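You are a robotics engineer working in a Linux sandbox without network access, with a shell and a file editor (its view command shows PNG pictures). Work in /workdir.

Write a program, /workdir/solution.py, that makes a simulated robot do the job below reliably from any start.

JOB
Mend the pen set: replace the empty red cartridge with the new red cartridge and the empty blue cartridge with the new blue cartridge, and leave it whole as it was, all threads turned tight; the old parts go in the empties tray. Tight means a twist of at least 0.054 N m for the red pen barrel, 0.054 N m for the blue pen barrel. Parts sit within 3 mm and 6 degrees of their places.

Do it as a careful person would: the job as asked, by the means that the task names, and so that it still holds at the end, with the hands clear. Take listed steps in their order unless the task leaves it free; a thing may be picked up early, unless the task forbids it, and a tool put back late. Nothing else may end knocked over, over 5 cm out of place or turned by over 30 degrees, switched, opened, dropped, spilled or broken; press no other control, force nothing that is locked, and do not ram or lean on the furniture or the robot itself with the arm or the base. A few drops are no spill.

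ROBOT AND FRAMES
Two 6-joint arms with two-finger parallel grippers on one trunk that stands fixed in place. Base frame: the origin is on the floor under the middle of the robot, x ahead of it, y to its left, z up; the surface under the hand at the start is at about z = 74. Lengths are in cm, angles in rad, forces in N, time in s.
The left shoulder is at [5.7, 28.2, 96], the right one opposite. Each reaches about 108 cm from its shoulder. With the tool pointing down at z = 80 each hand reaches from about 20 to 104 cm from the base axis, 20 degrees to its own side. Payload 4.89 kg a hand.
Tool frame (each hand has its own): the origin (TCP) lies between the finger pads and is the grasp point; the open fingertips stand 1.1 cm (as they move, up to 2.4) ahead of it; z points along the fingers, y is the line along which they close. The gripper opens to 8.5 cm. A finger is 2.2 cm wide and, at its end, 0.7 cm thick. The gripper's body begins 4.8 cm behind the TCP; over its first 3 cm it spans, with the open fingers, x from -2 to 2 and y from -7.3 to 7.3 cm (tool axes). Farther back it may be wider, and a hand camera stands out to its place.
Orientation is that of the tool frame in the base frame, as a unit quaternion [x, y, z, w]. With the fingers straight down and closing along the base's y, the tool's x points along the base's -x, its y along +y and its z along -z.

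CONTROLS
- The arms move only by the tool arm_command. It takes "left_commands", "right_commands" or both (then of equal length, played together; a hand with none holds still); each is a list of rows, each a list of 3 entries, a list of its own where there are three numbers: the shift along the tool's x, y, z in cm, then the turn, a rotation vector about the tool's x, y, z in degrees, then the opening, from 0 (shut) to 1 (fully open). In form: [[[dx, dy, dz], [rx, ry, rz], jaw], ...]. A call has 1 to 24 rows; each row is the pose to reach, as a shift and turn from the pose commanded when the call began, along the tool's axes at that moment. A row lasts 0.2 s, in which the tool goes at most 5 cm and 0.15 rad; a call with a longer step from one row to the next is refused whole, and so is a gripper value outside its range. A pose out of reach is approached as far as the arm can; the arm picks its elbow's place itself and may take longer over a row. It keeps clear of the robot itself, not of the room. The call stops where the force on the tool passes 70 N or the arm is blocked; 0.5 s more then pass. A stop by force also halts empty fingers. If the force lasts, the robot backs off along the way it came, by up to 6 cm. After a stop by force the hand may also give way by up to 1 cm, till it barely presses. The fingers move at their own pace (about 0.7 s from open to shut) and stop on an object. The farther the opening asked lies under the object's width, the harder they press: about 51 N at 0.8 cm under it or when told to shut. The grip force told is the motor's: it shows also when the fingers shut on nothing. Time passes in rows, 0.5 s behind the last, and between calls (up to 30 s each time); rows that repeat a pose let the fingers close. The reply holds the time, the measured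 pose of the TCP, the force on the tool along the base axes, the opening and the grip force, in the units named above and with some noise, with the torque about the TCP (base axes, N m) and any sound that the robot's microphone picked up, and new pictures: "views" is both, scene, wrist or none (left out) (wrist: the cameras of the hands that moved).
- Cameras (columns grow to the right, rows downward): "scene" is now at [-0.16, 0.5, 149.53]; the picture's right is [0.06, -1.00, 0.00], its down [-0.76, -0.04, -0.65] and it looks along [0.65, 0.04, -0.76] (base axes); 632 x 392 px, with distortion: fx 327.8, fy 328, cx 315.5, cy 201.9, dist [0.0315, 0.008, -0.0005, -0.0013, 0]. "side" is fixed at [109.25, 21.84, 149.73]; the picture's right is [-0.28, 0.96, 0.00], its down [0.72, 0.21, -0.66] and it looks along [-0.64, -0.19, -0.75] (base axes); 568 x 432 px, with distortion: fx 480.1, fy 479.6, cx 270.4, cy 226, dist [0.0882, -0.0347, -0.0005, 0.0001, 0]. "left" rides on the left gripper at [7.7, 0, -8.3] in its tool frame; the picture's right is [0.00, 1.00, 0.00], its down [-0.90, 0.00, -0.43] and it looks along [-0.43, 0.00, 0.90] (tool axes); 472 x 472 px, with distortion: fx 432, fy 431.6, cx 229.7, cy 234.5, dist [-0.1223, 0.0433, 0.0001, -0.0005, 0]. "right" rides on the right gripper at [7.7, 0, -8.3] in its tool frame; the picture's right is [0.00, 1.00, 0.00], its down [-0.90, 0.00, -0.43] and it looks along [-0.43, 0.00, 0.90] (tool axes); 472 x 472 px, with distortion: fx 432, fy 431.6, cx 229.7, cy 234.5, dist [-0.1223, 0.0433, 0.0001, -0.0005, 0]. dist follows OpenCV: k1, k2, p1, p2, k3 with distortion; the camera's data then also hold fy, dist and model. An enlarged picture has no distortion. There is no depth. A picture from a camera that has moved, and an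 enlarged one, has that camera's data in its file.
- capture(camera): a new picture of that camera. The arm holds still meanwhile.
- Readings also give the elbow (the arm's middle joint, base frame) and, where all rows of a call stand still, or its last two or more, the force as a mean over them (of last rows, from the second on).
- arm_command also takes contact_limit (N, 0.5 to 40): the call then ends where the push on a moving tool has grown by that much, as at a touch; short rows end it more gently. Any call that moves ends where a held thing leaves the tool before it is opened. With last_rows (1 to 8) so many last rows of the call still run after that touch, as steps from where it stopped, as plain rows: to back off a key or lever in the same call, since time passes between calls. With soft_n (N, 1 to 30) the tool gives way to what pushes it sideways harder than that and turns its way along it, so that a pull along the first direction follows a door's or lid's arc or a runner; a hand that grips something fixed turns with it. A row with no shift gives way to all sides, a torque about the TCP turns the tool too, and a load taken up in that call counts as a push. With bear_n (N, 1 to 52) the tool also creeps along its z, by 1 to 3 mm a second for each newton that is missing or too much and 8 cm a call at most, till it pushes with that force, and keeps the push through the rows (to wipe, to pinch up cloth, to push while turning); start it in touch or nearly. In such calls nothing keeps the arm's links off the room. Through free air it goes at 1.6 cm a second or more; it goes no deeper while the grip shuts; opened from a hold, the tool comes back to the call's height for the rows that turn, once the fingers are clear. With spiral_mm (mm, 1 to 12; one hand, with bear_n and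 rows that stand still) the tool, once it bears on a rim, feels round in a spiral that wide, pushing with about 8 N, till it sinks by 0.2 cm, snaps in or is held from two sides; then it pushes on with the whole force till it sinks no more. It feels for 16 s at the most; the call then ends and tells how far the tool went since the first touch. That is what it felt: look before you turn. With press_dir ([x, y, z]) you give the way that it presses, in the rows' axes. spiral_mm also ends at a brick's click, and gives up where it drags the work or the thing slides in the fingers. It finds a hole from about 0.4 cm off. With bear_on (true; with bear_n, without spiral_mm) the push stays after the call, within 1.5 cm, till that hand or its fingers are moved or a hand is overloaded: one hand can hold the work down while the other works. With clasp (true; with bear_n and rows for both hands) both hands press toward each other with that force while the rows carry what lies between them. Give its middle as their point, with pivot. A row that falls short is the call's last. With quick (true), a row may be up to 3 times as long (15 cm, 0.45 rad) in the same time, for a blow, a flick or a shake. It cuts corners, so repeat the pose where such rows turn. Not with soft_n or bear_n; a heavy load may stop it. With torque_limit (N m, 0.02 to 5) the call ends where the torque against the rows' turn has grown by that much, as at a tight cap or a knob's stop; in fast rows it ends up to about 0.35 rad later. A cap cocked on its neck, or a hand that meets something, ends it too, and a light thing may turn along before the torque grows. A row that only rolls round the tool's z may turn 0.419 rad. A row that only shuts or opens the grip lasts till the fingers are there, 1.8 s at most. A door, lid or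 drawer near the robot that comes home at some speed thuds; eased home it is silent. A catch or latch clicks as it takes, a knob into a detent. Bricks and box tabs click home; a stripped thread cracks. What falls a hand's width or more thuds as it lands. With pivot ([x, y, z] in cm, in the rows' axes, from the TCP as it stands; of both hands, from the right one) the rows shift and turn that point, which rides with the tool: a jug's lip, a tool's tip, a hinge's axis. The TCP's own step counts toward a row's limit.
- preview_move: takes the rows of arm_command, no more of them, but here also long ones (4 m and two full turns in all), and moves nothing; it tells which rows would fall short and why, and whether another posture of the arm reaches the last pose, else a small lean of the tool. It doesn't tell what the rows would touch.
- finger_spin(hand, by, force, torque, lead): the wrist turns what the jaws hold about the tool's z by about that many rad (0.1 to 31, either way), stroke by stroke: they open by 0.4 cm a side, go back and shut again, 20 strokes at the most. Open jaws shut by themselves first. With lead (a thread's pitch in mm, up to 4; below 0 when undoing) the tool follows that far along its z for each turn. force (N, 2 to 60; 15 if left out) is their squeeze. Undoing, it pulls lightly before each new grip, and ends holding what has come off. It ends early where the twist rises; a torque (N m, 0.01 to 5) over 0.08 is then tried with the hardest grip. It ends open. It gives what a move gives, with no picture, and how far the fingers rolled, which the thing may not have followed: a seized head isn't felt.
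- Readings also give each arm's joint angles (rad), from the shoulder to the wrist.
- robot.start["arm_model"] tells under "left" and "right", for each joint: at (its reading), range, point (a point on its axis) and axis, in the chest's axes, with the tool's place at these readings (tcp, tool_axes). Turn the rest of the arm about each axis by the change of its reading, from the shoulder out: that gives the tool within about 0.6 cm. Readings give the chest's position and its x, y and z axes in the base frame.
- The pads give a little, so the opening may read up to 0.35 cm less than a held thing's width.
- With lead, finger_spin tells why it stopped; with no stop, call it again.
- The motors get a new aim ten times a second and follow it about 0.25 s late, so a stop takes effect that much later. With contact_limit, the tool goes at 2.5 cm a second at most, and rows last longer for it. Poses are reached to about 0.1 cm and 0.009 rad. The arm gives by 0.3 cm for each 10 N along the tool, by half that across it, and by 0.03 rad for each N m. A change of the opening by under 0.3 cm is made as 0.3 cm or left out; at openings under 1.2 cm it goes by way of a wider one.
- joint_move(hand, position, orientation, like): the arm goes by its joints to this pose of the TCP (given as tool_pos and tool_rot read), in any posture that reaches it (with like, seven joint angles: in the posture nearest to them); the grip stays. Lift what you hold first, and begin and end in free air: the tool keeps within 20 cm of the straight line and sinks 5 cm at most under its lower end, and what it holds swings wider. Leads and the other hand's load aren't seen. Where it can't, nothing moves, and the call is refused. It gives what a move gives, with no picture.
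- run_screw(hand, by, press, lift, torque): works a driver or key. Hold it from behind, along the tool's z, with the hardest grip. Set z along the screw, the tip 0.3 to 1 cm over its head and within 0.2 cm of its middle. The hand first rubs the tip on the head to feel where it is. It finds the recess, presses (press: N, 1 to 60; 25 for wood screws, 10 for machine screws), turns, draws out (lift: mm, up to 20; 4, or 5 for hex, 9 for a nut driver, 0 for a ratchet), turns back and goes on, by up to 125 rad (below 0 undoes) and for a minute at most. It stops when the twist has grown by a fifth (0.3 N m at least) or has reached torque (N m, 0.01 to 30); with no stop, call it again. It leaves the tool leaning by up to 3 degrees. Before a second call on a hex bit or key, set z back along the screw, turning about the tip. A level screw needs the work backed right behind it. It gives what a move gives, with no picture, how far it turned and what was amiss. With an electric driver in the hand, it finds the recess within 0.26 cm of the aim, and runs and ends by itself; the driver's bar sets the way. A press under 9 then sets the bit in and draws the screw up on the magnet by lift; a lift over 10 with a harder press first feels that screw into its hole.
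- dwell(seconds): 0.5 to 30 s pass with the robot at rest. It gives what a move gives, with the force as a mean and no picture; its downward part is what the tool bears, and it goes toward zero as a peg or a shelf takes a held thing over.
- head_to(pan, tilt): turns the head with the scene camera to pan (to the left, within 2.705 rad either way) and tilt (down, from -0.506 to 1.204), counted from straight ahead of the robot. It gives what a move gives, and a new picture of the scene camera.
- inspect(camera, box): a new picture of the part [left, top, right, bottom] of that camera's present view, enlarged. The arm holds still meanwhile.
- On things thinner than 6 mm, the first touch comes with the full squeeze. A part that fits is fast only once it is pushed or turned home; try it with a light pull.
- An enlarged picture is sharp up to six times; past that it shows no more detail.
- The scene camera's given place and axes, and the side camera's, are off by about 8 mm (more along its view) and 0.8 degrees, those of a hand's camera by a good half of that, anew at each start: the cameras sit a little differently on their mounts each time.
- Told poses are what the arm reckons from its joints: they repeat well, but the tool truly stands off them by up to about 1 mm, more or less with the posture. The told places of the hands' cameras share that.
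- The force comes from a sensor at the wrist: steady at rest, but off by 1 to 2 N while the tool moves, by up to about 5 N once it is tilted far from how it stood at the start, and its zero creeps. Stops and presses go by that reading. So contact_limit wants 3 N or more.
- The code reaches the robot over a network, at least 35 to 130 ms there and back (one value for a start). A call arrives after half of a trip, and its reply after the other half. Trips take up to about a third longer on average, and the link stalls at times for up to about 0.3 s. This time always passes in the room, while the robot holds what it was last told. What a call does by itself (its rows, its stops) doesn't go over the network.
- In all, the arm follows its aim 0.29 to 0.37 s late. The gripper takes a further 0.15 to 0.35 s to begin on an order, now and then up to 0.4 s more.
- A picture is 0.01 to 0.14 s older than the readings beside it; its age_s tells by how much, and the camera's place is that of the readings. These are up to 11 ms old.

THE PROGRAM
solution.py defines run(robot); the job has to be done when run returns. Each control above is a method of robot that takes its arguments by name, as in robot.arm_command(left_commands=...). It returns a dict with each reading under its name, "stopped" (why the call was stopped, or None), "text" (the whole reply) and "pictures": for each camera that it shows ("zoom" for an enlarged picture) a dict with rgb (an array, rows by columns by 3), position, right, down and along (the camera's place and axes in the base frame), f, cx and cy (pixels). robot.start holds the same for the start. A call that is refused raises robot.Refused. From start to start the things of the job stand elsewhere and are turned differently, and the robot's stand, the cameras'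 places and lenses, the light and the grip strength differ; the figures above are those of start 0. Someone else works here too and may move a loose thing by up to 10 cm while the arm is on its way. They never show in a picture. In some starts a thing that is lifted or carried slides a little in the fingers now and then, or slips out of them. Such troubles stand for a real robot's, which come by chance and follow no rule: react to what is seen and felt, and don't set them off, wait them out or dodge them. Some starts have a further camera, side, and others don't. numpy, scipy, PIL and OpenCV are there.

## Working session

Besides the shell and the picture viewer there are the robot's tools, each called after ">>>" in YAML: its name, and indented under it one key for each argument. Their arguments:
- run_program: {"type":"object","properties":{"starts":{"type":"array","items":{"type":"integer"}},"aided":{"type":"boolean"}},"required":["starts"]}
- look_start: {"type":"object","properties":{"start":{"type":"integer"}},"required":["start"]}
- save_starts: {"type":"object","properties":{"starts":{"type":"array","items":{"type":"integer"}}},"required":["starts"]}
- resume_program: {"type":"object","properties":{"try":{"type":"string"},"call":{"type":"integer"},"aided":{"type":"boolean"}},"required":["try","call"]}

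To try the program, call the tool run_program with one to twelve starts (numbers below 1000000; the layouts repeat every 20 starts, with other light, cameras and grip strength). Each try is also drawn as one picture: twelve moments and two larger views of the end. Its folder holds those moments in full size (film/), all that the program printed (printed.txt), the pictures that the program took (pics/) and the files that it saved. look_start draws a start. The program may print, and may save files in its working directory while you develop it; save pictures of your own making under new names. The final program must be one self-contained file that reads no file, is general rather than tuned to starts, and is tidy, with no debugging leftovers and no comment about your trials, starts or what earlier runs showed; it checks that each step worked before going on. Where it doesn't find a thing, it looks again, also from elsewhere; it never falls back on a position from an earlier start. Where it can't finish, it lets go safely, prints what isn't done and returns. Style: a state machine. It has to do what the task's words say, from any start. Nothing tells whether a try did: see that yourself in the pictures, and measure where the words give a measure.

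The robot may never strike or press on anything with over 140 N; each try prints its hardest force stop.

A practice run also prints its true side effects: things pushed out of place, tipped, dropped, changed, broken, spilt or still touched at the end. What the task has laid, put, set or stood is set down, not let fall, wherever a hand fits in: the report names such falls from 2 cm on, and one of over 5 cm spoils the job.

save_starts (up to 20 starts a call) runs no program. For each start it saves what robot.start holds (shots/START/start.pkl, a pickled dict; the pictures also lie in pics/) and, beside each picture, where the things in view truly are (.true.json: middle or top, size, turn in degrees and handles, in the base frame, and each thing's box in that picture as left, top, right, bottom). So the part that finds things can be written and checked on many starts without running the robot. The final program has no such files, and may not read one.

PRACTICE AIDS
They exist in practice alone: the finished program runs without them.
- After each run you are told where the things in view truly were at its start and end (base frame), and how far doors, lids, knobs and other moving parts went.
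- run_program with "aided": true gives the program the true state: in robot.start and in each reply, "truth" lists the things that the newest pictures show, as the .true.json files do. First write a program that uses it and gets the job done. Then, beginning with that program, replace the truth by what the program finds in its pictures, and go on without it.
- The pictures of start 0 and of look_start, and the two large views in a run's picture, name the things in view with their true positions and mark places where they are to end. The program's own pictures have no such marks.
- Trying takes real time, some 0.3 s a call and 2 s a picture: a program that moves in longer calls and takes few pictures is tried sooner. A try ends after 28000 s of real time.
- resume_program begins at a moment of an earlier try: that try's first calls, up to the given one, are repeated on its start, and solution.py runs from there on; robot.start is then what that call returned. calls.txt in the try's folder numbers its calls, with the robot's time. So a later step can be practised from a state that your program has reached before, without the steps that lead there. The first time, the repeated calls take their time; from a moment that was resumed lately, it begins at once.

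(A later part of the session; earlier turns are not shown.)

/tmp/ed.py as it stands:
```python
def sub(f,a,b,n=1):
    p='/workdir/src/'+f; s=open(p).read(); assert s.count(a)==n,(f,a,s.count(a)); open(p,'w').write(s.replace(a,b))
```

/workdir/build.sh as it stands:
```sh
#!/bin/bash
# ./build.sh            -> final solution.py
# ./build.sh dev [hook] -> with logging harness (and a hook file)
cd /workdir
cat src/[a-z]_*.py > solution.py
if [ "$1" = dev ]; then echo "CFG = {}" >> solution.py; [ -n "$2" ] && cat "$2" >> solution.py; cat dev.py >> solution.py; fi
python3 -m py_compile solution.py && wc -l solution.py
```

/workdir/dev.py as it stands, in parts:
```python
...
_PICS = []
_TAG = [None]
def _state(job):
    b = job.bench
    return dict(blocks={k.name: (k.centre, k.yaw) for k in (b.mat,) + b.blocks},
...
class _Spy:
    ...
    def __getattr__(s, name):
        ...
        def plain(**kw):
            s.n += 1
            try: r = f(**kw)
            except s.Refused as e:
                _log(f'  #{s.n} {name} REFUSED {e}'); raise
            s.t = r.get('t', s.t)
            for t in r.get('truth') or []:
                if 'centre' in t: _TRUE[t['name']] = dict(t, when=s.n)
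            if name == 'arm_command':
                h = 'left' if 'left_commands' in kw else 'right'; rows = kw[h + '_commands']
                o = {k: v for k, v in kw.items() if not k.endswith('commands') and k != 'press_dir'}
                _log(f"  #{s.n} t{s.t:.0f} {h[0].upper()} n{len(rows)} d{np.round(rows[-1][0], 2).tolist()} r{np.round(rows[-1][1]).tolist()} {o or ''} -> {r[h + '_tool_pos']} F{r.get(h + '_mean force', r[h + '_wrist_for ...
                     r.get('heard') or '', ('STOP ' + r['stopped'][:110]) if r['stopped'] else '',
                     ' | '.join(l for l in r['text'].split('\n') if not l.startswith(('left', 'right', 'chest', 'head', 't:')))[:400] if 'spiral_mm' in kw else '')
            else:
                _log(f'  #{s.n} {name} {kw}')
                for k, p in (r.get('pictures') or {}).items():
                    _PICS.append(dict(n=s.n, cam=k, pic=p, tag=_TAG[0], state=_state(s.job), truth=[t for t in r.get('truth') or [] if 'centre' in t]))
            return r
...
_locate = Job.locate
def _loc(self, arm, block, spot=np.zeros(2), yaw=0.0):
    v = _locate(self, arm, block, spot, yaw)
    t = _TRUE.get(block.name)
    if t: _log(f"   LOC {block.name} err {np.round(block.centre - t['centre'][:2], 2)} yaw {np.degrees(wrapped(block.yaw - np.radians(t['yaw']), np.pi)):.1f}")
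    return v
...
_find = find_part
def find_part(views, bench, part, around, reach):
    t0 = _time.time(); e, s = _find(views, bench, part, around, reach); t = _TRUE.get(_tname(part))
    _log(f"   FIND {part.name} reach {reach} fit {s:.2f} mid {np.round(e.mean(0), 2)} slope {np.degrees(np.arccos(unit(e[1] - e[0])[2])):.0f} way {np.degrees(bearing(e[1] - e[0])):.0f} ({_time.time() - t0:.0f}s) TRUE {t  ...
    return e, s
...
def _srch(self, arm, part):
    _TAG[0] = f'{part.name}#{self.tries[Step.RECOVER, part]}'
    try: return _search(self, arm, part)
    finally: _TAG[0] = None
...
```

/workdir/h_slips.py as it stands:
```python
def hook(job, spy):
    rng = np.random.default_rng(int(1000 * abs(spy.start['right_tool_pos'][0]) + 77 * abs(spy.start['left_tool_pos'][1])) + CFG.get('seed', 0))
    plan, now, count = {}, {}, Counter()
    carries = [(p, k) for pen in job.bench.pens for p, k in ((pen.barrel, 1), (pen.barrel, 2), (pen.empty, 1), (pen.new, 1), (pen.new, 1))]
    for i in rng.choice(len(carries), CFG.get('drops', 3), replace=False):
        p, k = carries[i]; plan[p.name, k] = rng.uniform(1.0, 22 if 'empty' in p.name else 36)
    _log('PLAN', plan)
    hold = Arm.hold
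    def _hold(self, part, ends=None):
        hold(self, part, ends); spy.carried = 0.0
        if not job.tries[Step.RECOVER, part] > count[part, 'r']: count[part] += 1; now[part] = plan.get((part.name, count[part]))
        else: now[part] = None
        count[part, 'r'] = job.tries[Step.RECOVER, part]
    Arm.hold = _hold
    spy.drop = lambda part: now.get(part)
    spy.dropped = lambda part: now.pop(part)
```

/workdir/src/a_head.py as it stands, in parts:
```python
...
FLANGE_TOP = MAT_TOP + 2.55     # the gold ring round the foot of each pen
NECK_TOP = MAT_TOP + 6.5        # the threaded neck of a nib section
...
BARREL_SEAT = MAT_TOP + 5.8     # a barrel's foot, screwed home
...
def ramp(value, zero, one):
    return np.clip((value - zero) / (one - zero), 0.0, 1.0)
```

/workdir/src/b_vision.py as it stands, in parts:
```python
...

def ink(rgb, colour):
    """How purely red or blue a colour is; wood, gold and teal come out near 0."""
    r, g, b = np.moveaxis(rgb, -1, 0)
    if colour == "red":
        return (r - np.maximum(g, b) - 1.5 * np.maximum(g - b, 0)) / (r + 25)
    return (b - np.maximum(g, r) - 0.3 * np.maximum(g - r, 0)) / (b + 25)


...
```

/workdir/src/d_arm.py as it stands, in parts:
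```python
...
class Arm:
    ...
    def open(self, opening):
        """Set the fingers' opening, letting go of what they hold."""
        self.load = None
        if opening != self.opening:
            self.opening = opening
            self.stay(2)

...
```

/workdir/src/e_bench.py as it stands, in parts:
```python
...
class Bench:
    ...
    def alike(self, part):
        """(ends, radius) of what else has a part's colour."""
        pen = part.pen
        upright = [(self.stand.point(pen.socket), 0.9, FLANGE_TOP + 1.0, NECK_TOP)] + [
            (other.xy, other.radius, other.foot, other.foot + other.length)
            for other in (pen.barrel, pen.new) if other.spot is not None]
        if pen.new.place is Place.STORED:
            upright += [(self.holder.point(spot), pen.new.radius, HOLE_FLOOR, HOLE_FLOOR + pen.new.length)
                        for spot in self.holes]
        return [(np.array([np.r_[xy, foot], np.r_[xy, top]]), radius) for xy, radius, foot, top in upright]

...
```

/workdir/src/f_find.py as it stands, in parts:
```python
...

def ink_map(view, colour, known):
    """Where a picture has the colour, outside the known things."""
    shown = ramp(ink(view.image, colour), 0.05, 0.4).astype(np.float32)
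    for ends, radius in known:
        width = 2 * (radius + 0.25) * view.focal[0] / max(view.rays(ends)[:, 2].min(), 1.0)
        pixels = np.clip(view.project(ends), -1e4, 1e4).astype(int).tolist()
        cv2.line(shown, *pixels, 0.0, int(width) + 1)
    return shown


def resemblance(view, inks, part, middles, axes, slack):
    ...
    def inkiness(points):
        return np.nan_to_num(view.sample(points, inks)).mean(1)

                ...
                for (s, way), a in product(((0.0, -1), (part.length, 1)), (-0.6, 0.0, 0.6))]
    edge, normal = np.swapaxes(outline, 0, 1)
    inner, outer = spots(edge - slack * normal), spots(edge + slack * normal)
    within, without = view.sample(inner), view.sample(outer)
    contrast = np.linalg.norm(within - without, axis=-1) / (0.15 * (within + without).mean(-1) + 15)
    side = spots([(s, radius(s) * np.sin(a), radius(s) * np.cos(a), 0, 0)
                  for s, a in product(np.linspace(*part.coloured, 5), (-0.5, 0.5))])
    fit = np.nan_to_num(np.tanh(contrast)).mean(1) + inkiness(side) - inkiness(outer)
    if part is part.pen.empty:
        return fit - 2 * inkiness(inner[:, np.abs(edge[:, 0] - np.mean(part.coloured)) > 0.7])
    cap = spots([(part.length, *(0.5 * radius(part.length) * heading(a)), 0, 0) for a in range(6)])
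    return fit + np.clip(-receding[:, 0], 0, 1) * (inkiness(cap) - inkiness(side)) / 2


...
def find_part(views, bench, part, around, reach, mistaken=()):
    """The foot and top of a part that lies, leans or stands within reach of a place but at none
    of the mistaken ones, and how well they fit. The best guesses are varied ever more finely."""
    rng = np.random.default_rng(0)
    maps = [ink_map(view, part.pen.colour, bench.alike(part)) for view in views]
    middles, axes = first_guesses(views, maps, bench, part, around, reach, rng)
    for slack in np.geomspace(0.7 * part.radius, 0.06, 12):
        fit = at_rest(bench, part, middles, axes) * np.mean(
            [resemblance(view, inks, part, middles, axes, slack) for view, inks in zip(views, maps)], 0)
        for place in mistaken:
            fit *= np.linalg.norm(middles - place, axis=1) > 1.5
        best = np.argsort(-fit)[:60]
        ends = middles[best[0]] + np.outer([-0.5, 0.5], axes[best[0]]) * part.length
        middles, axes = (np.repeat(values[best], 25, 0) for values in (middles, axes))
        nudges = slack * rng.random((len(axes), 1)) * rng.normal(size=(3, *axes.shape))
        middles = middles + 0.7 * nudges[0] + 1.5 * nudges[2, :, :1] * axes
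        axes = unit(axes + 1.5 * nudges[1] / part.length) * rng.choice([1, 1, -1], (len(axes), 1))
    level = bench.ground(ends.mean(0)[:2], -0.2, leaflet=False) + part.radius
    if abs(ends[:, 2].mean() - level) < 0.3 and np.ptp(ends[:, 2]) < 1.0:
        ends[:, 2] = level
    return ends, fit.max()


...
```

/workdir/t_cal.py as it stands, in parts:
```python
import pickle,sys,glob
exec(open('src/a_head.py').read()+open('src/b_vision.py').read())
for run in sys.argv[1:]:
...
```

```bash
cd /workdir; cat > /tmp/e2.py <<'E'
exec(open('/tmp/ed.py').read())
sub('f_find.py','''    if part is part.pen.empty:
        return fit - 2 * inkiness(inner[:, np.abs(edge[:, 0] - np.mean(part.coloured)) > 0.7])
''','''    if part is part.pen.empty:
        body = np.abs(edge[:, 0] - np.mean(part.coloured)) > 0.7
        return fit - 2 * inkiness(inner[:, body]) - tinted(within[:, body]).mean(1)
''')
sub('f_find.py','''def ink_map(view, colour, known):
    """Where a picture has the colour, outside the known things."""
    shown = ramp(ink(view.image, colour), 0.05, 0.4).astype(np.float32)
    for ends, radius in known:''','''def ink_map(view, bench, part):
    """Where a picture has a part's colour, outside the known things; an empty's band is faint."""
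    shown = ramp(ink(view.image, part.pen.colour), 0.04, 0.2 if part is part.pen.empty else 0.4).astype(np.float32)
    for ends, radius in bench.alike(part):''')
sub('f_find.py','ink_map(view, part.pen.colour, bench.alike(part))','ink_map(view, bench, part)')
sub('b_vision.py','''def ink(rgb, colour):''','''def tinted(rgb):
    """How far a colour is from grey, from 0 to 1."""
    return np.nan_to_num(ramp(np.ptp(rgb, axis=-1) / (rgb.mean(-1) + 15), 0.35, 0.7))


def ink(rgb, colour):''')
E
python3 /tmp/e2.py && ./build.sh && PAT='runs/021_* runs/022_*' python3 t_find.py empty
```

```text
1567 solution.py
 4 s10     empty red  t  0 | wide 0.90 err 0.17 tilt   1 | zoom 1.75 err 0.1,0.1 tilt   1
 5 s10     empty blue t 90 | wide 1.91 err 0.12 tilt  90 | zoom 1.97 err 0.1,-0.0 tilt  90
 9 s11     empty red  t 90 | wide 1.64 err 0.16 tilt  90 | zoom 1.75 err 0.2,-0.0 tilt  90
10 s11     empty blue t 90 | wide 1.75 err 0.24 tilt  90 | zoom 1.81 err 0.3,-0.0 tilt  90
16 s13     empty red  t 90 | wide 1.61 err 0.11 tilt  90 | zoom 1.81 err 0.1,-0.0 tilt  90
17 s13     empty blue t 90 | wide 0.82 err 1.06 tilt 106 | zoom 1.01 err 0.1,-0.3 tilt 122 FLIP
23 s15     empty red  t 90 | wide 1.91 err 0.14 tilt  90 | zoom 1.94 err 0.1,-0.0 tilt  90
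24 s15     empty blue t  0 | wide 0.79 err 0.06 tilt   1 | zoom 1.53 err 0.1,0.1 tilt   1
29 s19     empty red  t 90 | wide 1.68 err 0.05 tilt  90 | zoom 1.77 err 0.1,-0.0 tilt  90
30 s19     empty blue t 90 | wide 1.71 err 0.03 tilt  90 | zoom 1.80 err 0.0,0.0 tilt  90
35 s2      empty red  t 90 | wide 1.86 err 0.10 tilt  90 | zoom 1.90 err 0.1,-0.0 tilt  90
36 s2      empty blue t 90 | wide 1.47 err 0.16 tilt  90 | zoom 1.73 err 0.2,-0.0 tilt  90
40 s3      empty red  t 90 | wide 1.66 err 0.15 tilt  90 | zoom 1.79 err 0.1,-0.0 tilt  90
41 s3      empty blue t180 | wide 1.11 err 0.24 tilt 179 | zoom 1.07 err 0.2,-0.2 tilt 165
46 s4      empty red  t 90 | wide 1.95 err 0.08 tilt  90 | zoom 1.99 err 0.1,-0.0 tilt  90
47 s4      empty blue t131 | wide 1.73 err 0.06 tilt 134 | zoom 1.91 err 0.1,0.1 tilt 133
51 s5      empty red  t 90 | wide 1.64 err 0.06 tilt  90 | zoom 1.80 err 0.0,-0.0 tilt  90
52 s5      empty blue t  0 | wide 0.74 err 0.18 tilt   1 | zoom 1.53 err 0.1,0.1 tilt   0
57 s9      empty red  t 90 | wide 1.93 err 0.13 tilt  90 | zoom 1.99 err 0.1,-0.0 tilt  90
58 s9      empty blue t 90 | wide 1.63 err 0.06 tilt  90 | zoom 1.71 err 0.1,-0.0 tilt  90
60 s1      empty red  t  0 | wide 0.90 err 0.11 tilt   3 | zoom 1.74 err 0.1,0.1 tilt   2
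70 s16     empty red  t  0 | wide 0.78 err 0.14 tilt   1 | zoom 0.57 err 0.6,-1.0 tilt  55
74 s19     empty blue t  3 | wide 0.42 err 3.87 tilt   5 | zoom 0.61 err 0.0,-0.0 tilt   3
75 s3      empty red  t  0 | wide 0.62 err 0.44 tilt   2 | zoom 1.55 err 0.1,0.1 tilt   0
76 s3      empty red  t  0 | wide 0.73 err 0.26 tilt   0 | zoom 1.57 err 0.1,0.1 tilt   1
77 s3      empty red  t  0 | wide 0.71 err 0.25 tilt   1 | zoom 1.65 err 0.1,0.1 tilt   1
```

```bash
cd /workdir; cat > /tmp/e3.py <<'E'
exec(open('/tmp/ed.py').read())
sub('e_bench.py','0.9, FLANGE_TOP + 1.0, NECK_TOP)]','0.8, BARREL_SEAT - 0.9, NECK_TOP - 0.4)]')
s=open('/workdir/dev.py').read()
s=s.replace("def find_part(views, bench, part, around, reach):\n    t0 = _time.time(); e, s = _find(views, bench, part, around, reach);","def find_part(views, bench, part, around, reach, *a):\n    t0 = _time.time(); e, s = _find(views, bench, part, around, reach, *a); _ROUND[0] += 1;")
s=s.replace("_TAG = [None]","_TAG = [None]\n_ROUND = [0]\n_INLOC = [0]")
s=s.replace("tag=_TAG[0],","tag=_TAG[0], round=_ROUND[0], circle=not _INLOC[0],")
s=s.replace("    v = _locate(self, arm, block, spot, yaw)\n","    _INLOC[0] = 1\n    try: v = _locate(self, arm, block, spot, yaw)\n    finally: _INLOC[0] = 0\n")
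s=s.replace("    _TAG[0] = f'{part.name}#","    _ROUND[0] = 0; _TAG[0] = f'{part.name}#")
open('/workdir/dev.py','w').write(s)
E
python3 /tmp/e3.py && ./build.sh && PAT='runs/021_* runs/022_*' python3 t_find.py  | awk '{print}' | cut -c1-110 | awk '{ if ($0 ~ /empty/ && NR>0 && ($1==17||$1==41||$1==70)) print; else if ($0 !~ /empty/) print }' | awk '{w=0; for(i=1;i<=NF;i++) if($i=="err" && !w){w=$(i+1)}; z=0; for(i=1;i<=NF;i++) if($i=="zoom") z=$(i+1); if (w>0.4 || z<1.25 || /FLIP/) print}'; ./build.sh dev h_slips.py
```

```text
1567 solution.py
 1 s10     new blue c t 10 | wide 1.18 err 0.18 tilt  10 | zoom 1.21 err 0.1,0.1 tilt   7
 2 s10     red barrel t 93 | wide 0.91 err 3.56 tilt 145 | zoom 1.10 err 0.6,0.1 tilt  74 FLIP
13 s13     new blue c t  4 | wide 1.20 err 0.22 tilt   2 | zoom 1.17 err 0.2,0.1 tilt   2
17 s13     empty blue t 90 | wide 0.82 err 1.06 tilt 106 | zoom 1.01 err 0.1,-0.3 tilt 122 FLIP
37 s3      new red ca t 12 | wide 1.19 err 0.20 tilt  14 | zoom 1.19 err 0.2,-0.1 tilt  10
39 s3      blue barre t 92 | wide 1.21 err 0.28 tilt  90 | zoom 1.44 err 0.3,-0.0 tilt  90 FLIP
41 s3      empty blue t180 | wide 1.11 err 0.24 tilt 179 | zoom 1.07 err 0.2,-0.2 tilt 165
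70 s16     empty red  t  0 | wide 0.78 err 0.14 tilt   1 | zoom 0.57 err 0.6,-1.0 tilt  55
1692 solution.py
```

>>> run_program:
  starts: [100,102,103,104,105,109,110,111,113,114,115,117]
  aided: true

```text
start 100: the program ran to its end; ended at 894 s after 497 calls; force stops 0; side effects: none; picture: runs/026_start100/film.png
truly, at the start (base frame, cm): pen stand middle [60.7, 5.0, 77.3], turned -93.0 degrees; red nib section middle [60.9, 9.2, 79.3], turned -93.0 degrees; red cartridge middle [61.3, -17.0, 77.1], turned -91.0 degrees; red pen barrel middle [60.9, 9.2, 84.2], turned -93.0 degrees; blue nib section middle [60.5, 0.8, 79.3], turned -93.0 degrees; blue cartridge middle [65.8, -9.1, 77.1], turned -91.0 degrees; blue pen barrel middle [60.5, 0.8, 84.2], turned -93.0 degrees; empties tray top [59.6, 27.5, 75.2], turned -91.0 degrees; black cartridge middle [61.4, -13.0, 77.1], turned -91.0 degrees; green cartridge middle [61.4, -9.0, 77.1], turned -91.0 degrees; empties tray middle [59.6, 27.5, 76.0], turned -91.0 degrees; cartridge holder middle [63.6, -13.0, 75.6], turned -91.0 degrees; barrel rest middle [69.6, 27.4, 76.2], turned -91.0 degrees; teal work mat middle [62.8, 7.5, 74.4], turned -91.0 degrees; tester pen leaflet middle [89.7, 8.3, 87.3], turned -89.0 degrees
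truly, at the end (base frame, cm): pen stand middle [60.9, 5.0, 77.3], turned -93.0 degrees; red nib section middle [61.1, 9.2, 79.3], turned -93.0 degrees; red cartridge middle [61.1, 9.2, 82.0], turned -90.0 degrees; red pen barrel middle [61.1, 9.2, 84.2], turned 176.0 degrees; blue nib section middle [60.7, 0.9, 79.3], turned -93.0 degrees; blue cartridge middle [60.7, 0.9, 82.0], turned -87.0 degrees; blue pen barrel middle [60.7, 0.9, 84.2], turned 134.0 degrees; empties tray top [59.6, 27.5, 75.2], turned -91.0 degrees; black cartridge middle [61.5, -13.0, 77.1], turned -91.0 degrees; green cartridge middle [61.5, -9.0, 77.1], turned -91.0 degrees; cartridge holder middle [63.7, -13.0, 75.6], turned -91.0 degrees; empties tray middle [59.6, 27.5, 76.0], turned -91.0 degrees; mounting board middle [65.0, -63.0, 90.1], turned -90.0 degrees; barrel rest middle [69.7, 27.4, 76.2], turned -91.0 degrees
PARK (red barrel): the red barrel slipped from the fingers
DISCARD (empty red cartridge): the empty red cartridge slipped from the fingers
DISCARD (empty blue cartridge): the empty blue cartridge slipped from the fingers
MOUNT (blue barrel): the blue barrel slipped from the fingers
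Both pens are mended.

start 102: the program ran to its end; ended at 912 s after 489 calls; force stops 0; side effects: none; picture: runs/026_start102/film.png
truly, at the start (base frame, cm): pen stand middle [77.1, 1.2, 77.3], turned -108.0 degrees; red cartridge middle [77.4, -25.3, 77.1], turned -89.0 degrees; red pen barrel middle [78.5, 5.2, 84.2], turned -108.0 degrees; blue cartridge middle [81.8, -17.3, 77.1], turned -89.0 degrees; blue pen barrel middle [75.8, -2.8, 84.2], turned -108.0 degrees; empties tray top [74.6, 19.2, 75.2], turned -89.0 degrees; black cartridge middle [77.4, -21.3, 77.1], turned -89.0 degrees; empties tray middle [74.6, 19.2, 76.0], turned -89.0 degrees; mounting board middle [80.0, -68.0, 90.1], turned -90.0 degrees; green cartridge middle [77.4, -17.3, 77.1], turned -89.0 degrees; cartridge holder middle [79.6, -21.3, 75.6], turned -89.0 degrees; barrel rest middle [84.6, 19.3, 76.2], turned -89.0 degrees
truly, at the end (base frame, cm): pen stand middle [77.4, 1.1, 77.3], turned -109.0 degrees; red nib section middle [78.8, 5.1, 79.3], turned -109.0 degrees; red cartridge middle [78.8, 5.1, 82.0], turned -89.0 degrees; red pen barrel middle [78.8, 5.1, 84.2], turned -66.0 degrees; blue nib section middle [76.1, -2.9, 79.3], turned -109.0 degrees; blue cartridge middle [76.1, -2.9, 82.0], turned -91.0 degrees; blue pen barrel middle [76.1, -2.9, 84.2], turned 144.0 degrees; empty blue cartridge middle [74.8, 19.7, 75.6], turned 94.0 degrees; empties tray top [74.7, 19.1, 75.2], turned -89.0 degrees; black cartridge middle [77.5, -21.5, 77.1], turned -90.0 degrees; green cartridge middle [77.6, -17.5, 77.1], turned -91.0 degrees; cartridge holder middle [79.7, -21.6, 75.6], turned -91.0 degrees; mounting board middle [80.0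, -68.0, 90.1], turned -90.0 degrees; empties tray middle [74.7, 19.1, 76.0], turned -89.0 degrees; barrel rest middle [84.7, 19.2, 76.2], turned -89.0 degrees
MOUNT (red barrel): the red barrel slipped from the fingers
MOUNT (blue barrel): the blue barrel slipped from the fingers
Both pens are mended.

start 103: the program ran to its end; ended at 828 s after 445 calls; force stops 0; side effects: none; picture: runs/026_start103/film.png
truly, at the start (base frame, cm): pen stand middle [78.1, 5.3, 77.3], turned -101.0 degrees; red nib section middle [78.9, 9.4, 79.3], turned -101.0 degrees; red cartridge middle [71.9, -16.5, 77.1], turned -90.0 degrees; red pen barrel middle [78.9, 9.4, 84.2], turned -101.0 degrees; blue nib section middle [77.3, 1.2, 79.3], turned -101.0 degrees; blue cartridge middle [76.3, -8.5, 77.1], turned -90.0 degrees; blue pen barrel middle [77.3, 1.2, 84.2], turned -101.0 degrees; empties tray top [65.9, 6.4, 75.2], turned -95.0 degrees; barrel rest middle [79.4, 28.0, 76.2], turned -90.0 degrees; empties tray middle [65.9, 6.4, 76.0], turned -95.0 degrees; black cartridge middle [71.9, -12.5, 77.1], turned -90.0 degrees; green cartridge middle [71.9, -8.5, 77.1], turned -90.0 degrees; teal work mat middle [73.0, 8.0, 74.4], turned -90.0 degrees; cartridge holder middle [74.1, -12.5, 75.6], turned -90.0 degrees
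truly, at the end (base frame, cm): pen stand middle [78.4, 5.4, 77.3], turned -101.0 degrees; red nib section middle [79.3, 9.5, 79.3], turned -101.0 degrees; red cartridge middle [79.3, 9.5, 82.0], turned -90.0 degrees; red pen barrel middle [79.3, 9.5, 84.2], turned 143.0 degrees; blue nib section middle [77.6, 1.2, 79.3], turned -101.0 degrees; blue cartridge middle [77.7, 1.2, 82.0], turned -88.0 degrees; blue pen barrel middle [77.6, 1.2, 84.2], turned 66.0 degrees; empty red cartridge middle [65.9, 3.9, 75.6], turned -93.0 degrees; empty blue cartridge middle [66.8, 10.6, 75.6], turned -99.0 degrees; empties tray top [66.0, 6.5, 75.2], turned -95.0 degrees; black cartridge middle [72.0, -12.6, 77.1], turned -90.0 degrees; green cartridge middle [72.0, -8.7, 77.1], turned -90.0 degrees; cartridge holder middle [74.2, -12.6, 75.6], turned -90.0 degrees; mounting board middle [75.0, -63.0, 90.1], turned -90.0 degrees; barrel rest middle [79.6, 28.0, 76.2], turned -90.0 degrees; empties tray middle [66.0, 6.5, 76.0], turned -95.0 degrees
PARK (blue barrel): the blue barrel slipped from the fingers
MOUNT (blue barrel): the blue barrel slipped from the fingers
Both pens are mended.

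start 104: the program ran to its end; ended at 884 s after 477 calls; force stops 0; side effects: none; picture: runs/026_start104/film.png
truly, at the start (base frame, cm): pen stand middle [67.2, 7.5, 77.3], turned -77.0 degrees; red nib section middle [66.2, 11.6, 79.3], turned -77.0 degrees; red cartridge middle [67.3, -13.9, 77.1], turned -88.0 degrees; red pen barrel middle [66.2, 11.6, 84.2], turned -77.0 degrees; blue nib section middle [68.1, 3.5, 79.3], turned -77.0 degrees; blue cartridge middle [71.5, -5.7, 77.1], turned -88.0 degrees; blue pen barrel middle [68.1, 3.5, 84.2], turned -77.0 degrees; empties tray top [63.7, 30.6, 75.2], turned -88.0 degrees; black cartridge middle [67.2, -9.9, 77.1], turned -88.0 degrees; green cartridge middle [67.1, -5.9, 77.1], turned -88.0 degrees; cartridge holder middle [69.4, -9.8, 75.6], turned -88.0 degrees; empties tray middle [63.7, 30.6, 76.0], turned -88.0 degrees; barrel rest middle [73.7, 30.8, 76.2], turned -88.0 degrees; teal work mat middle [67.8, 10.7, 74.4], turned -88.0 degrees
truly, at the end (base frame, cm): pen stand middle [67.3, 7.5, 77.3], turned -77.0 degrees; red nib section middle [66.4, 11.6, 79.3], turned -77.0 degrees; red cartridge middle [66.4, 11.6, 81.9], turned -87.0 degrees; red pen barrel middle [66.4, 11.6, 84.2], turned 169.0 degrees; blue nib section middle [68.2, 3.4, 79.3], turned -77.0 degrees; blue cartridge middle [68.2, 3.4, 82.0], turned -88.0 degrees; blue pen barrel middle [68.2, 3.4, 84.2], turned 85.0 degrees; empties tray top [63.8, 30.5, 75.2], turned -88.0 degrees; black cartridge middle [67.4, -9.6, 77.1], turned -88.0 degrees; green cartridge middle [67.3, -5.6, 77.1], turned -88.0 degrees; cartridge holder middle [69.6, -9.5, 75.6], turned -88.0 degrees; empties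 tray middle [63.8, 30.5, 76.0], turned -88.0 degrees; mounting board middle [70.0, -58.0, 90.1], turned -90.0 degrees; barrel rest middle [73.7, 30.8, 76.2], turned -88.0 degrees
DISCARD (empty red cartridge): the empty red cartridge slipped from the fingers
PARK (blue barrel): the blue barrel slipped from the fingers
UNSCREW (blue barrel): the barrel does not turn
MOUNT (blue barrel): the blue barrel slipped from the fingers
Both pens are mended.

start 105: the program ran to its end; ended at 1393 s after 794 calls; force stops 0; side effects: none; picture: runs/026_start105/film.png
truly, at the start (base frame, cm): pen stand middle [71.9, -9.0, 77.3], turned -104.0 degrees; red nib section middle [72.9, -4.9, 79.3], turned -104.0 degrees; red cartridge middle [66.7, -32.8, 77.1], turned -91.0 degrees; red pen barrel middle [72.9, -4.9, 84.2], turned -104.0 degrees; blue nib section middle [70.9, -13.1, 79.3], turned -104.0 degrees; blue cartridge middle [71.3, -24.9, 77.1], turned -91.0 degrees; blue pen barrel middle [70.9, -13.1, 84.2], turned -104.0 degrees; empties tray top [65.3, 11.7, 75.2], turned -91.0 degrees; black cartridge middle [66.8, -28.8, 77.1], turned -91.0 degrees; cartridge holder middle [69.0, -28.9, 75.6], turned -91.0 degrees; green cartridge middle [66.9, -24.8, 77.1], turned -91.0 degrees; mounting board middle [70.0, -73.0, 90.1], turned -90.0 degrees; empties tray middle [65.3, 11.7, 76.0], turned -91.0 degrees; barrel rest middle [75.3, 11.5, 76.2], turned -91.0 degrees; glue tin middle [90.0, -73.0, 90.9], turned -180.0 degrees; teal work mat middle [68.4, -8.3, 74.4], turned -91.0 degrees
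truly, at the end (base frame, cm): pen stand middle [72.0, -9.0, 77.3], turned -104.0 degrees; red nib section middle [73.1, -5.0, 79.3], turned -104.0 degrees; red cartridge middle [73.1, -5.0, 81.9], turned -167.0 degrees; red pen barrel middle [73.1, -5.0, 84.2], turned -144.0 degrees; blue nib section middle [71.0, -13.1, 79.3], turned -104.0 degrees; blue cartridge middle [71.0, -13.1, 82.0], turned -92.0 degrees; blue pen barrel middle [71.0, -13.1, 84.2], turned -144.0 degrees; empty red cartridge middle [64.6, 10.5, 75.6], turned -90.0 degrees; empty blue cartridge middle [66.3, 11.8, 75.6], turned 88.0 degrees; empties tray top [65.3, 11.7, 75.2], turned -92.0 degrees; black cartridge middle [66.7, -29.0, 77.1], turned -91.0 degrees; mounting board middle [70.0, -73.0, 90.1], turned -90.0 degrees; green cartridge middle [66.8, -25.0, 77.1], turned -92.0 degrees; cartridge holder middle [68.9, -29.0, 75.6], turned -91.0 degrees; empties tray middle [65.3, 11.7, 76.0], turned -92.0 degrees; barrel rest middle [75.4, 11.5, 76.2], turned -91.0 degrees
PARK (red barrel): the red barrel slipped from the fingers
INSERT (new red cartridge): the new red cartridge slipped from the fingers
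SET_DOWN (new red cartridge): the new red cartridge slipped from the fingers
PARK (blue barrel): the blue barrel slipped from the fingers
Both pens are mended.

start 109: the program ran to its end; ended at 1120 s after 619 calls; force stops 0; side effects: none; picture: runs/026_start109/film.png
truly, at the start (base frame, cm): pen stand middle [70.4, -3.1, 77.3], turned -144.0 degrees; red nib section middle [73.8, -0.6, 79.3], turned -144.0 degrees; red cartridge middle [70.6, -24.5, 77.1], turned -92.0 degrees; red pen barrel middle [73.8, -0.6, 84.2], turned -144.0 degrees; blue nib section middle [67.0, -5.5, 79.3], turned -144.0 degrees; blue cartridge middle [75.2, -16.6, 77.1], turned -92.0 degrees; blue pen barrel middle [67.0, -5.5, 84.2], turned -144.0 degrees; empties tray top [69.4, 20.1, 75.2], turned -92.0 degrees; black cartridge middle [70.7, -20.5, 77.1], turned -92.0 degrees; green cartridge middle [70.8, -16.5, 77.1], turned -92.0 degrees; empties tray middle [69.4, 20.1, 76.0], turned -92.0 degrees; cartridge holder middle [72.9, -20.5, 75.6], turned -92.0 degrees; barrel rest middle [79.4, 19.8, 76.2], turned -92.0 degrees; teal work mat middle [72.4, 0.0, 74.4], turned -92.0 degrees; mounting board middle [75.0, -68.0, 90.1], turned -90.0 degrees
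truly, at the end (base frame, cm): pen stand middle [70.7, -3.0, 77.3], turned -144.0 degrees; red nib section middle [74.1, -0.5, 79.3], turned -144.0 degrees; red cartridge middle [74.1, -0.5, 82.1], turned -160.0 degrees; red pen barrel middle [74.1, -0.5, 84.2], turned -144.0 degrees; blue nib section middle [67.3, -5.4, 79.3], turned -144.0 degrees; blue cartridge middle [67.3, -5.4, 82.0], turned -91.0 degrees; blue pen barrel middle [67.3, -5.4, 84.2], turned 157.0 degrees; empties tray top [69.5, 20.1, 75.2], turned -92.0 degrees; black cartridge middle [70.8, -20.6, 77.1], turned -92.0 degrees; cartridge holder middle [73.0, -20.7, 75.6], turned -92.0 degrees; green cartridge middle [70.9, -16.6, 77.1], turned -92.0 degrees; mounting board middle [75.0, -68.0, 90.1], turned -90.0 degrees; empties tray middle [69.5, 20.1, 76.0], turned -92.0 degrees; barrel rest middle [79.6, 19.8, 76.2], turned -92.0 degrees
PARK (red barrel): the red barrel slipped from the fingers
INSERT (new red cartridge): the new red cartridge slipped from the fingers
MOUNT (blue barrel): the blue barrel slipped from the fingers
Both pens are mended.

start 110: the program ran to its end; ended at 810 s after 417 calls; force stops 0; side effects: none; picture: runs/026_start110/film.png
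truly, at the start (base frame, cm): pen stand middle [66.2, -13.1, 77.3], turned -102.0 degrees; red nib section middle [67.1, -9.0, 79.3], turned -102.0 degrees; red cartridge middle [61.1, -38.2, 77.1], turned -91.0 degrees; red pen barrel middle [67.1, -9.0, 84.2], turned -102.0 degrees; blue nib section middle [65.3, -17.2, 79.3], turned -102.0 degrees; blue cartridge middle [65.7, -30.3, 77.1], turned -91.0 degrees; blue pen barrel middle [65.3, -17.2, 84.2], turned -102.0 degrees; empties tray top [59.8, 6.4, 75.2], turned -91.0 degrees; black cartridge middle [61.2, -34.2, 77.1], turned -91.0 degrees; green cartridge middle [61.3, -30.2, 77.1], turned -91.0 degrees; empties tray middle [59.8, 6.4, 76.0], turned -91.0 degrees; cartridge holder middle [63.4, -34.2, 75.6], turned -91.0 degrees; mounting board middle [65.0, -78.0, 90.1], turned -90.0 degrees; barrel rest middle [69.8, 6.1, 76.2], turned -91.0 degrees; teal work mat middle [62.9, -13.7, 74.4], turned -91.0 degrees
truly, at the end (base frame, cm): pen stand middle [66.2, -13.3, 77.3], turned -102.0 degrees; red nib section middle [67.0, -9.1, 79.3], turned -102.0 degrees; red cartridge middle [67.0, -9.1, 82.1], turned -91.0 degrees; red pen barrel middle [67.0, -9.1, 84.2], turned 146.0 degrees; blue nib section middle [65.4, -17.4, 79.3], turned -102.0 degrees; blue cartridge middle [65.3, -17.4, 82.0], turned -91.0 degrees; blue pen barrel middle [65.4, -17.4, 84.2], turned 143.0 degrees; empty blue cartridge middle [60.3, 8.4, 75.6], turned -87.0 degrees; empties tray top [59.9, 6.3, 75.2], turned -91.0 degrees; black cartridge middle [61.2, -34.4, 77.1], turned -91.0 degrees; mounting board middle [65.0, -78.0, 90.1], turned -90.0 degrees; cartridge holder middle [63.4, -34.5, 75.6], turned -91.0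 degrees; green cartridge middle [61.3, -30.4, 77.1], turned -91.0 degrees; empties tray middle [59.9, 6.3, 76.0], turned -91.0 degrees; barrel rest middle [69.9, 6.1, 76.2], turned -91.0 degrees
DISCARD (empty red cartridge): the empty red cartridge slipped from the fingers
DISCARD (empty blue cartridge): the empty blue cartridge slipped from the fingers
Both pens are mended.

start 111: the program ran to its end; ended at 1042 s after 548 calls; force stops 0; side effects: none; picture: runs/026_start111/film.png
truly, at the start (base frame, cm): pen stand middle [63.8, 8.6, 77.3], turned -79.0 degrees; red nib section middle [63.0, 12.7, 79.3], turned -79.0 degrees; red cartridge middle [65.7, -18.4, 77.1], turned -90.0 degrees; red pen barrel middle [63.0, 12.7, 84.2], turned -79.0 degrees; blue nib section middle [64.6, 4.5, 79.3], turned -79.0 degrees; blue cartridge middle [70.1, -10.4, 77.1], turned -90.0 degrees; blue pen barrel middle [64.6, 4.5, 84.2], turned -79.0 degrees; empties tray top [63.5, 26.1, 75.2], turned -90.0 degrees; empties tray middle [63.5, 26.1, 76.0], turned -90.0 degrees; black cartridge middle [65.7, -14.4, 77.1], turned -90.0 degrees; green cartridge middle [65.7, -10.4, 77.1], turned -90.0 degrees; cartridge holder middle [67.9, -14.4, 75.6], turned -90.0 degrees; barrel rest middle [73.5, 26.1, 76.2], turned -90.0 degrees; teal work mat middle [66.9, 6.1, 74.4], turned -90.0 degrees; mounting board middle [70.0, -58.0, 90.1], turned -90.0 degrees
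truly, at the end (base frame, cm): pen stand middle [64.1, 8.7, 77.3], turned -79.0 degrees; red nib section middle [63.3, 12.8, 79.3], turned -79.0 degrees; red cartridge middle [63.3, 12.8, 82.0], turned -131.0 degrees; red pen barrel middle [63.3, 12.8, 84.2], turned 169.0 degrees; blue nib section middle [64.9, 4.5, 79.3], turned -79.0 degrees; blue cartridge middle [64.9, 4.5, 82.1], turned -87.0 degrees; blue pen barrel middle [64.9, 4.5, 84.2], turned 109.0 degrees; empty blue cartridge middle [64.3, 27.1, 75.6], turned -89.0 degrees; empties tray top [63.6, 26.1, 75.2], turned -90.0 degrees; black cartridge middle [65.9, -14.4, 77.1], turned -90.0 degrees; mounting board middle [70.0, -58.0, 90.1], turned -90.0 degrees; green cartridge middle [65.9, -10.4, 77.1], turned -90.0 degrees; cartridge holder middle [68.1, -14.4, 75.6], turned -90.0 degrees; empties tray middle [63.6, 26.1, 76.0], turned -90.0 degrees; barrel rest middle [73.6, 26.1, 76.2], turned -90.0 degrees
DISCARD (empty blue cartridge): the empty blue cartridge slipped from the fingers
PULL (empty blue cartridge): the empty blue cartridge is not between the fingers
MOUNT (blue barrel): the blue barrel slipped from the fingers
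Both pens are mended.

start 113: the program ran to its end; ended at 1160 s after 638 calls; force stops 0; side effects: none; picture: runs/026_start113/film.png
truly, at the start (base frame, cm): pen stand middle [64.1, -4.9, 77.3], turned -71.0 degrees; red nib section middle [62.7, -0.9, 79.3], turned -71.0 degrees; red cartridge middle [62.6, -32.5, 77.1], turned -88.0 degrees; red pen barrel middle [62.7, -0.9, 84.2], turned -71.0 degrees; blue nib section middle [65.4, -8.9, 79.3], turned -71.0 degrees; blue cartridge middle [66.8, -24.4, 77.1], turned -88.0 degrees; blue pen barrel middle [65.4, -8.9, 84.2], turned -71.0 degrees; empties tray top [59.0, 11.9, 75.2], turned -88.0 degrees; black cartridge middle [62.5, -28.5, 77.1], turned -88.0 degrees; cartridge holder middle [64.7, -28.4, 75.6], turned -88.0 degrees; green cartridge middle [62.4, -24.5, 77.1], turned -88.0 degrees; empties tray middle [59.0, 11.9, 76.0], turned -88.0 degrees; barrel rest middle [69.0, 12.2, 76.2], turned -88.0 degrees; mounting board middle [65.0, -78.0, 90.1], turned -90.0 degrees; teal work mat middle [63.1, -8.0, 74.4], turned -88.0 degrees
truly, at the end (base frame, cm): pen stand middle [64.4, -4.9, 77.3], turned -72.0 degrees; red nib section middle [63.1, -0.9, 79.3], turned -72.0 degrees; red cartridge middle [63.1, -0.9, 82.0], turned 154.0 degrees; red pen barrel middle [63.1, -0.9, 84.2], turned 178.0 degrees; blue nib section middle [65.7, -8.9, 79.3], turned -72.0 degrees; blue cartridge middle [65.8, -8.9, 82.0], turned -76.0 degrees; blue pen barrel middle [65.7, -8.9, 84.2], turned 176.0 degrees; empty red cartridge middle [59.4, 12.0, 75.6], turned 91.0 degrees; empties tray top [59.1, 11.9, 75.2], turned -88.0 degrees; black cartridge middle [62.8, -28.7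, 77.1], turned -88.0 degrees; green cartridge middle [62.6, -24.7, 77.1], turned -88.0 degrees; cartridge holder middle [65.0, -28.6, 75.6], turned -88.0 degrees; empties tray middle [59.1, 11.9, 76.0], turned -88.0 degrees; mounting board middle [65.0, -78.0, 90.1], turned -90.0 degrees; barrel rest middle [69.1, 12.2, 76.2], turned -88.0 degrees
INSERT (new red cartridge): the new red cartridge slipped from the fingers
RECOVER (new red cartridge): the new red cartridge is not between the fingers
RECOVER (new red cartridge): the new red cartridge is not between the fingers
RECOVER (new red cartridge): the new red cartridge is not between the fingers
RECOVER (new red cartridge): the new red cartridge is not between the fingers
RECOVER (new red cartridge): the new red cartridge is not between the fingers
Both pens are mended.

start 114: the program ran to its end; ended at 955 s after 524 calls; force stops 0; side effects: none; picture: runs/026_start114/film.png
truly, at the start (base frame, cm): pen stand middle [66.8, -4.2, 77.3], turned -79.0 degrees; red nib section middle [66.0, 0.0, 79.3], turned -79.0 degrees; red cartridge middle [62.0, -26.6, 77.1], turned -89.0 degrees; red pen barrel middle [66.0, 0.0, 84.2], turned -79.0 degrees; blue nib section middle [67.6, -8.3, 79.3], turned -79.0 degrees; blue cartridge middle [66.3, -18.5, 77.1], turned -89.0 degrees; blue pen barrel middle [67.6, -8.3, 84.2], turned -79.0 degrees; empties tray top [52.7, -5.8, 75.2], turned -91.0 degrees; barrel rest middle [69.1, 18.1, 76.2], turned -89.0 degrees; mounting board middle [65.0, -68.0, 90.1], turned -90.0 degrees; black cartridge middle [62.0, -22.6, 77.1], turned -89.0 degrees; glue tin middle [85.0, -68.0, 90.9], turned 180.0 degrees; cartridge holder middle [64.2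, -22.5, 75.6], turned -89.0 degrees; teal work mat middle [62.9, -2.0, 74.4], turned -89.0 degrees; green cartridge middle [61.9, -18.6, 77.1], turned -89.0 degrees; tester pen leaflet middle [89.6, -7.0, 87.3], turned -92.0 degrees
truly, at the end (base frame, cm): pen stand middle [67.2, -3.9, 77.3], turned -78.0 degrees; red nib section middle [66.3, 0.2, 79.3], turned -78.0 degrees; red cartridge middle [66.3, 0.2, 82.0], turned -81.0 degrees; red pen barrel middle [66.3, 0.2, 84.2], turned 109.0 degrees; blue nib section middle [68.1, -8.0, 79.3], turned -78.0 degrees; blue cartridge middle [68.1, -8.0, 82.0], turned -78.0 degrees; blue pen barrel middle [68.1, -8.0, 84.2], turned -175.0 degrees; empties tray top [52.8, -5.7, 75.2], turned -91.0 degrees; black cartridge middle [62.3, -22.3, 77.1], turned -88.0 degrees; green cartridge middle [62.2, -18.2, 77.1], turned -88.0 degrees; cartridge holder middle [64.5, -22.2, 75.6], turned -88.0 degrees; mounting board middle [65.0, -68.0, 90.1], turned -90.0 degrees; barrel rest middle [69.2, 18.2, 76.2], turned -89.0 degrees; empties tray middle [52.8, -5.7, 76.0], turned -91.0 degrees
DISCARD (empty red cartridge): the empty red cartridge slipped from the fingers
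MOUNT (red barrel): the red barrel slipped from the fingers
MOUNT (blue barrel): the blue barrel slipped from the fingers
Both pens are mended.

start 115: the program ran to its end; ended at 2152 s after 1347 calls; force stops 0; side effects: tp ink red on the floor; picture: runs/026_start115/film.png
truly, at the start (base frame, cm): pen stand middle [64.0, 7.6, 77.3], turned -115.0 degrees; red nib section middle [65.8, 11.4, 79.3], turned -115.0 degrees; red cartridge middle [66.7, -16.3, 77.1], turned -90.0 degrees; red pen barrel middle [65.8, 11.4, 84.2], turned -115.0 degrees; blue nib section middle [62.3, 3.8, 79.3], turned -115.0 degrees; blue cartridge middle [71.2, -8.3, 77.1], turned -90.0 degrees; blue pen barrel middle [62.3, 3.8, 84.2], turned -115.0 degrees; empties tray top [64.8, 28.2, 75.2], turned -90.0 degrees; black cartridge middle [66.8, -12.3, 77.1], turned -90.0 degrees; green cartridge middle [66.8, -8.3, 77.1], turned -90.0 degrees; cartridge holder middle [69.0, -12.3, 75.6], turned -90.0 degrees; teal work mat middle [68.1, 8.2, 74.4], turned -90.0 degrees; empties tray middle [64.8, 28.2, 76.0], turned -90.0 degrees; barrel rest middle [74.8, 28.1, 76.2], turned -90.0 degrees
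truly, at the end (base frame, cm): pen stand middle [64.2, 7.7, 77.3], turned -115.0 degrees; red nib section middle [66.0, 11.4, 79.3], turned -115.0 degrees; red cartridge middle [175.9, 217.5, 0.4], turned -153.0 degrees; red pen barrel middle [74.8, 31.1, 79.2], turned 12.0 degrees; blue nib section middle [62.4, 3.9, 79.3], turned -115.0 degrees; blue cartridge middle [71.3, -8.3, 77.1], turned -90.0 degrees; blue pen barrel middle [62.4, 3.9, 84.2], turned -115.0 degrees; empty red cartridge middle [63.6, 28.3, 75.6], turned -91.0 degrees; empties tray top [64.8, 28.2, 75.2], turned -90.0 degrees; black cartridge middle [66.9, -12.3, 77.1], turned -90.0 degrees; green cartridge middle [66.9, -8.3, 77.1], turned -90.0 degrees; cartridge holder middle [69.1, -12.3, 75.6], turned -90.0 degrees; empties tray middle [64.8, 28.2, 76.0], turned -90.0 degrees; mounting board middle [70.0, -63.0, 90.1], turned -90.0 degrees; barrel rest middle [74.8, 28.1, 76.2], turned -90.0 degrees
PARK (red barrel): the red barrel slipped from the fingers
UNSCREW (red barrel): the barrel does not turn
INSERT (new red cartridge): the new red cartridge slipped from the fingers
RECOVER (new red cartridge): the new red cartridge was not found
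RECOVER (new red cartridge): the new red cartridge was not found
RECOVER (new red cartridge): the new red cartridge was not found
RECOVER (new red cartridge): the new red cartridge was not found
RECOVER (new red cartridge): the new red cartridge was not found
RECOVER (new red cartridge): the new red cartridge was not found
RECOVER (new red cartridge): the new red cartridge was not found
RECOVER (new red cartridge): the new red cartridge was not found
RECOVER (new red cartridge): the new red cartridge was not found
RECOVER (new red cartridge): the new red cartridge was not found
Not done: the new red cartridge is not fitted; the red barrel is not screwed on; the empty blue cartridge is not in the tray; the new blue cartridge is not fitted

start 117: the program ran to its end; ended at 688 s after 373 calls; force stops 0; side effects: none; picture: runs/026_start117/film.png
truly, at the start (base frame, cm): pen stand middle [63.4, 4.9, 77.3], turned -103.0 degrees; red nib section middle [64.4, 9.0, 79.3], turned -103.0 degrees; red cartridge middle [60.9, -17.8, 77.1], turned -91.0 degrees; red pen barrel middle [64.4, 9.0, 84.2], turned -103.0 degrees; blue nib section middle [62.5, 0.8, 79.3], turned -103.0 degrees; blue cartridge middle [65.4, -9.8, 77.1], turned -91.0 degrees; blue pen barrel middle [62.5, 0.8, 84.2], turned -103.0 degrees; empties tray top [59.1, 26.7, 75.2], turned -91.0 degrees; black cartridge middle [60.9, -13.8, 77.1], turned -91.0 degrees; green cartridge middle [61.0, -9.8, 77.1], turned -91.0 degrees; cartridge holder middle [63.1, -13.8, 75.6], turned -91.0 degrees; teal work mat middle [62.4, 6.7, 74.4], turned -91.0 degrees; empties tray middle [59.1, 26.7, 76.0], turned -91.0 degrees; tester pen leaflet middle [90.1, 1.9, 87.3],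 turned -91.0 degrees; barrel rest middle [69.1, 26.6, 76.2], turned -91.0 degrees
truly, at the end (base frame, cm): pen stand middle [63.7, 4.9, 77.3], turned -103.0 degrees; red nib section middle [64.7, 9.0, 79.3], turned -103.0 degrees; red cartridge middle [64.7, 9.0, 81.9], turned -91.0 degrees; red pen barrel middle [64.7, 9.0, 84.2], turned 144.0 degrees; blue nib section middle [62.8, 0.8, 79.3], turned -103.0 degrees; blue cartridge middle [62.8, 0.8, 82.0], turned -100.0 degrees; blue pen barrel middle [62.8, 0.8, 84.2], turned 140.0 degrees; empty red cartridge middle [59.3, 26.6, 75.6], turned -92.0 degrees; empties tray top [59.2, 26.7, 75.2], turned -91.0 degrees; black cartridge middle [61.2, -13.9, 77.1], turned -91.0 degrees; green cartridge middle [61.3, -9.9, 77.1], turned -91.0 degrees; cartridge holder middle [63.4, -13.9, 75.6], turned -91.0 degrees; empties tray middle [59.2, 26.7, 76.0], turned -91.0 degrees; mounting board middle [65.0, -63.0, 90.1], turned -90.0 degrees; barrel rest middle [69.2, 26.6, 76.2], turned -91.0 degrees
DISCARD (empty red cartridge): the empty red cartridge slipped from the fingers
Both pens are mended.
```

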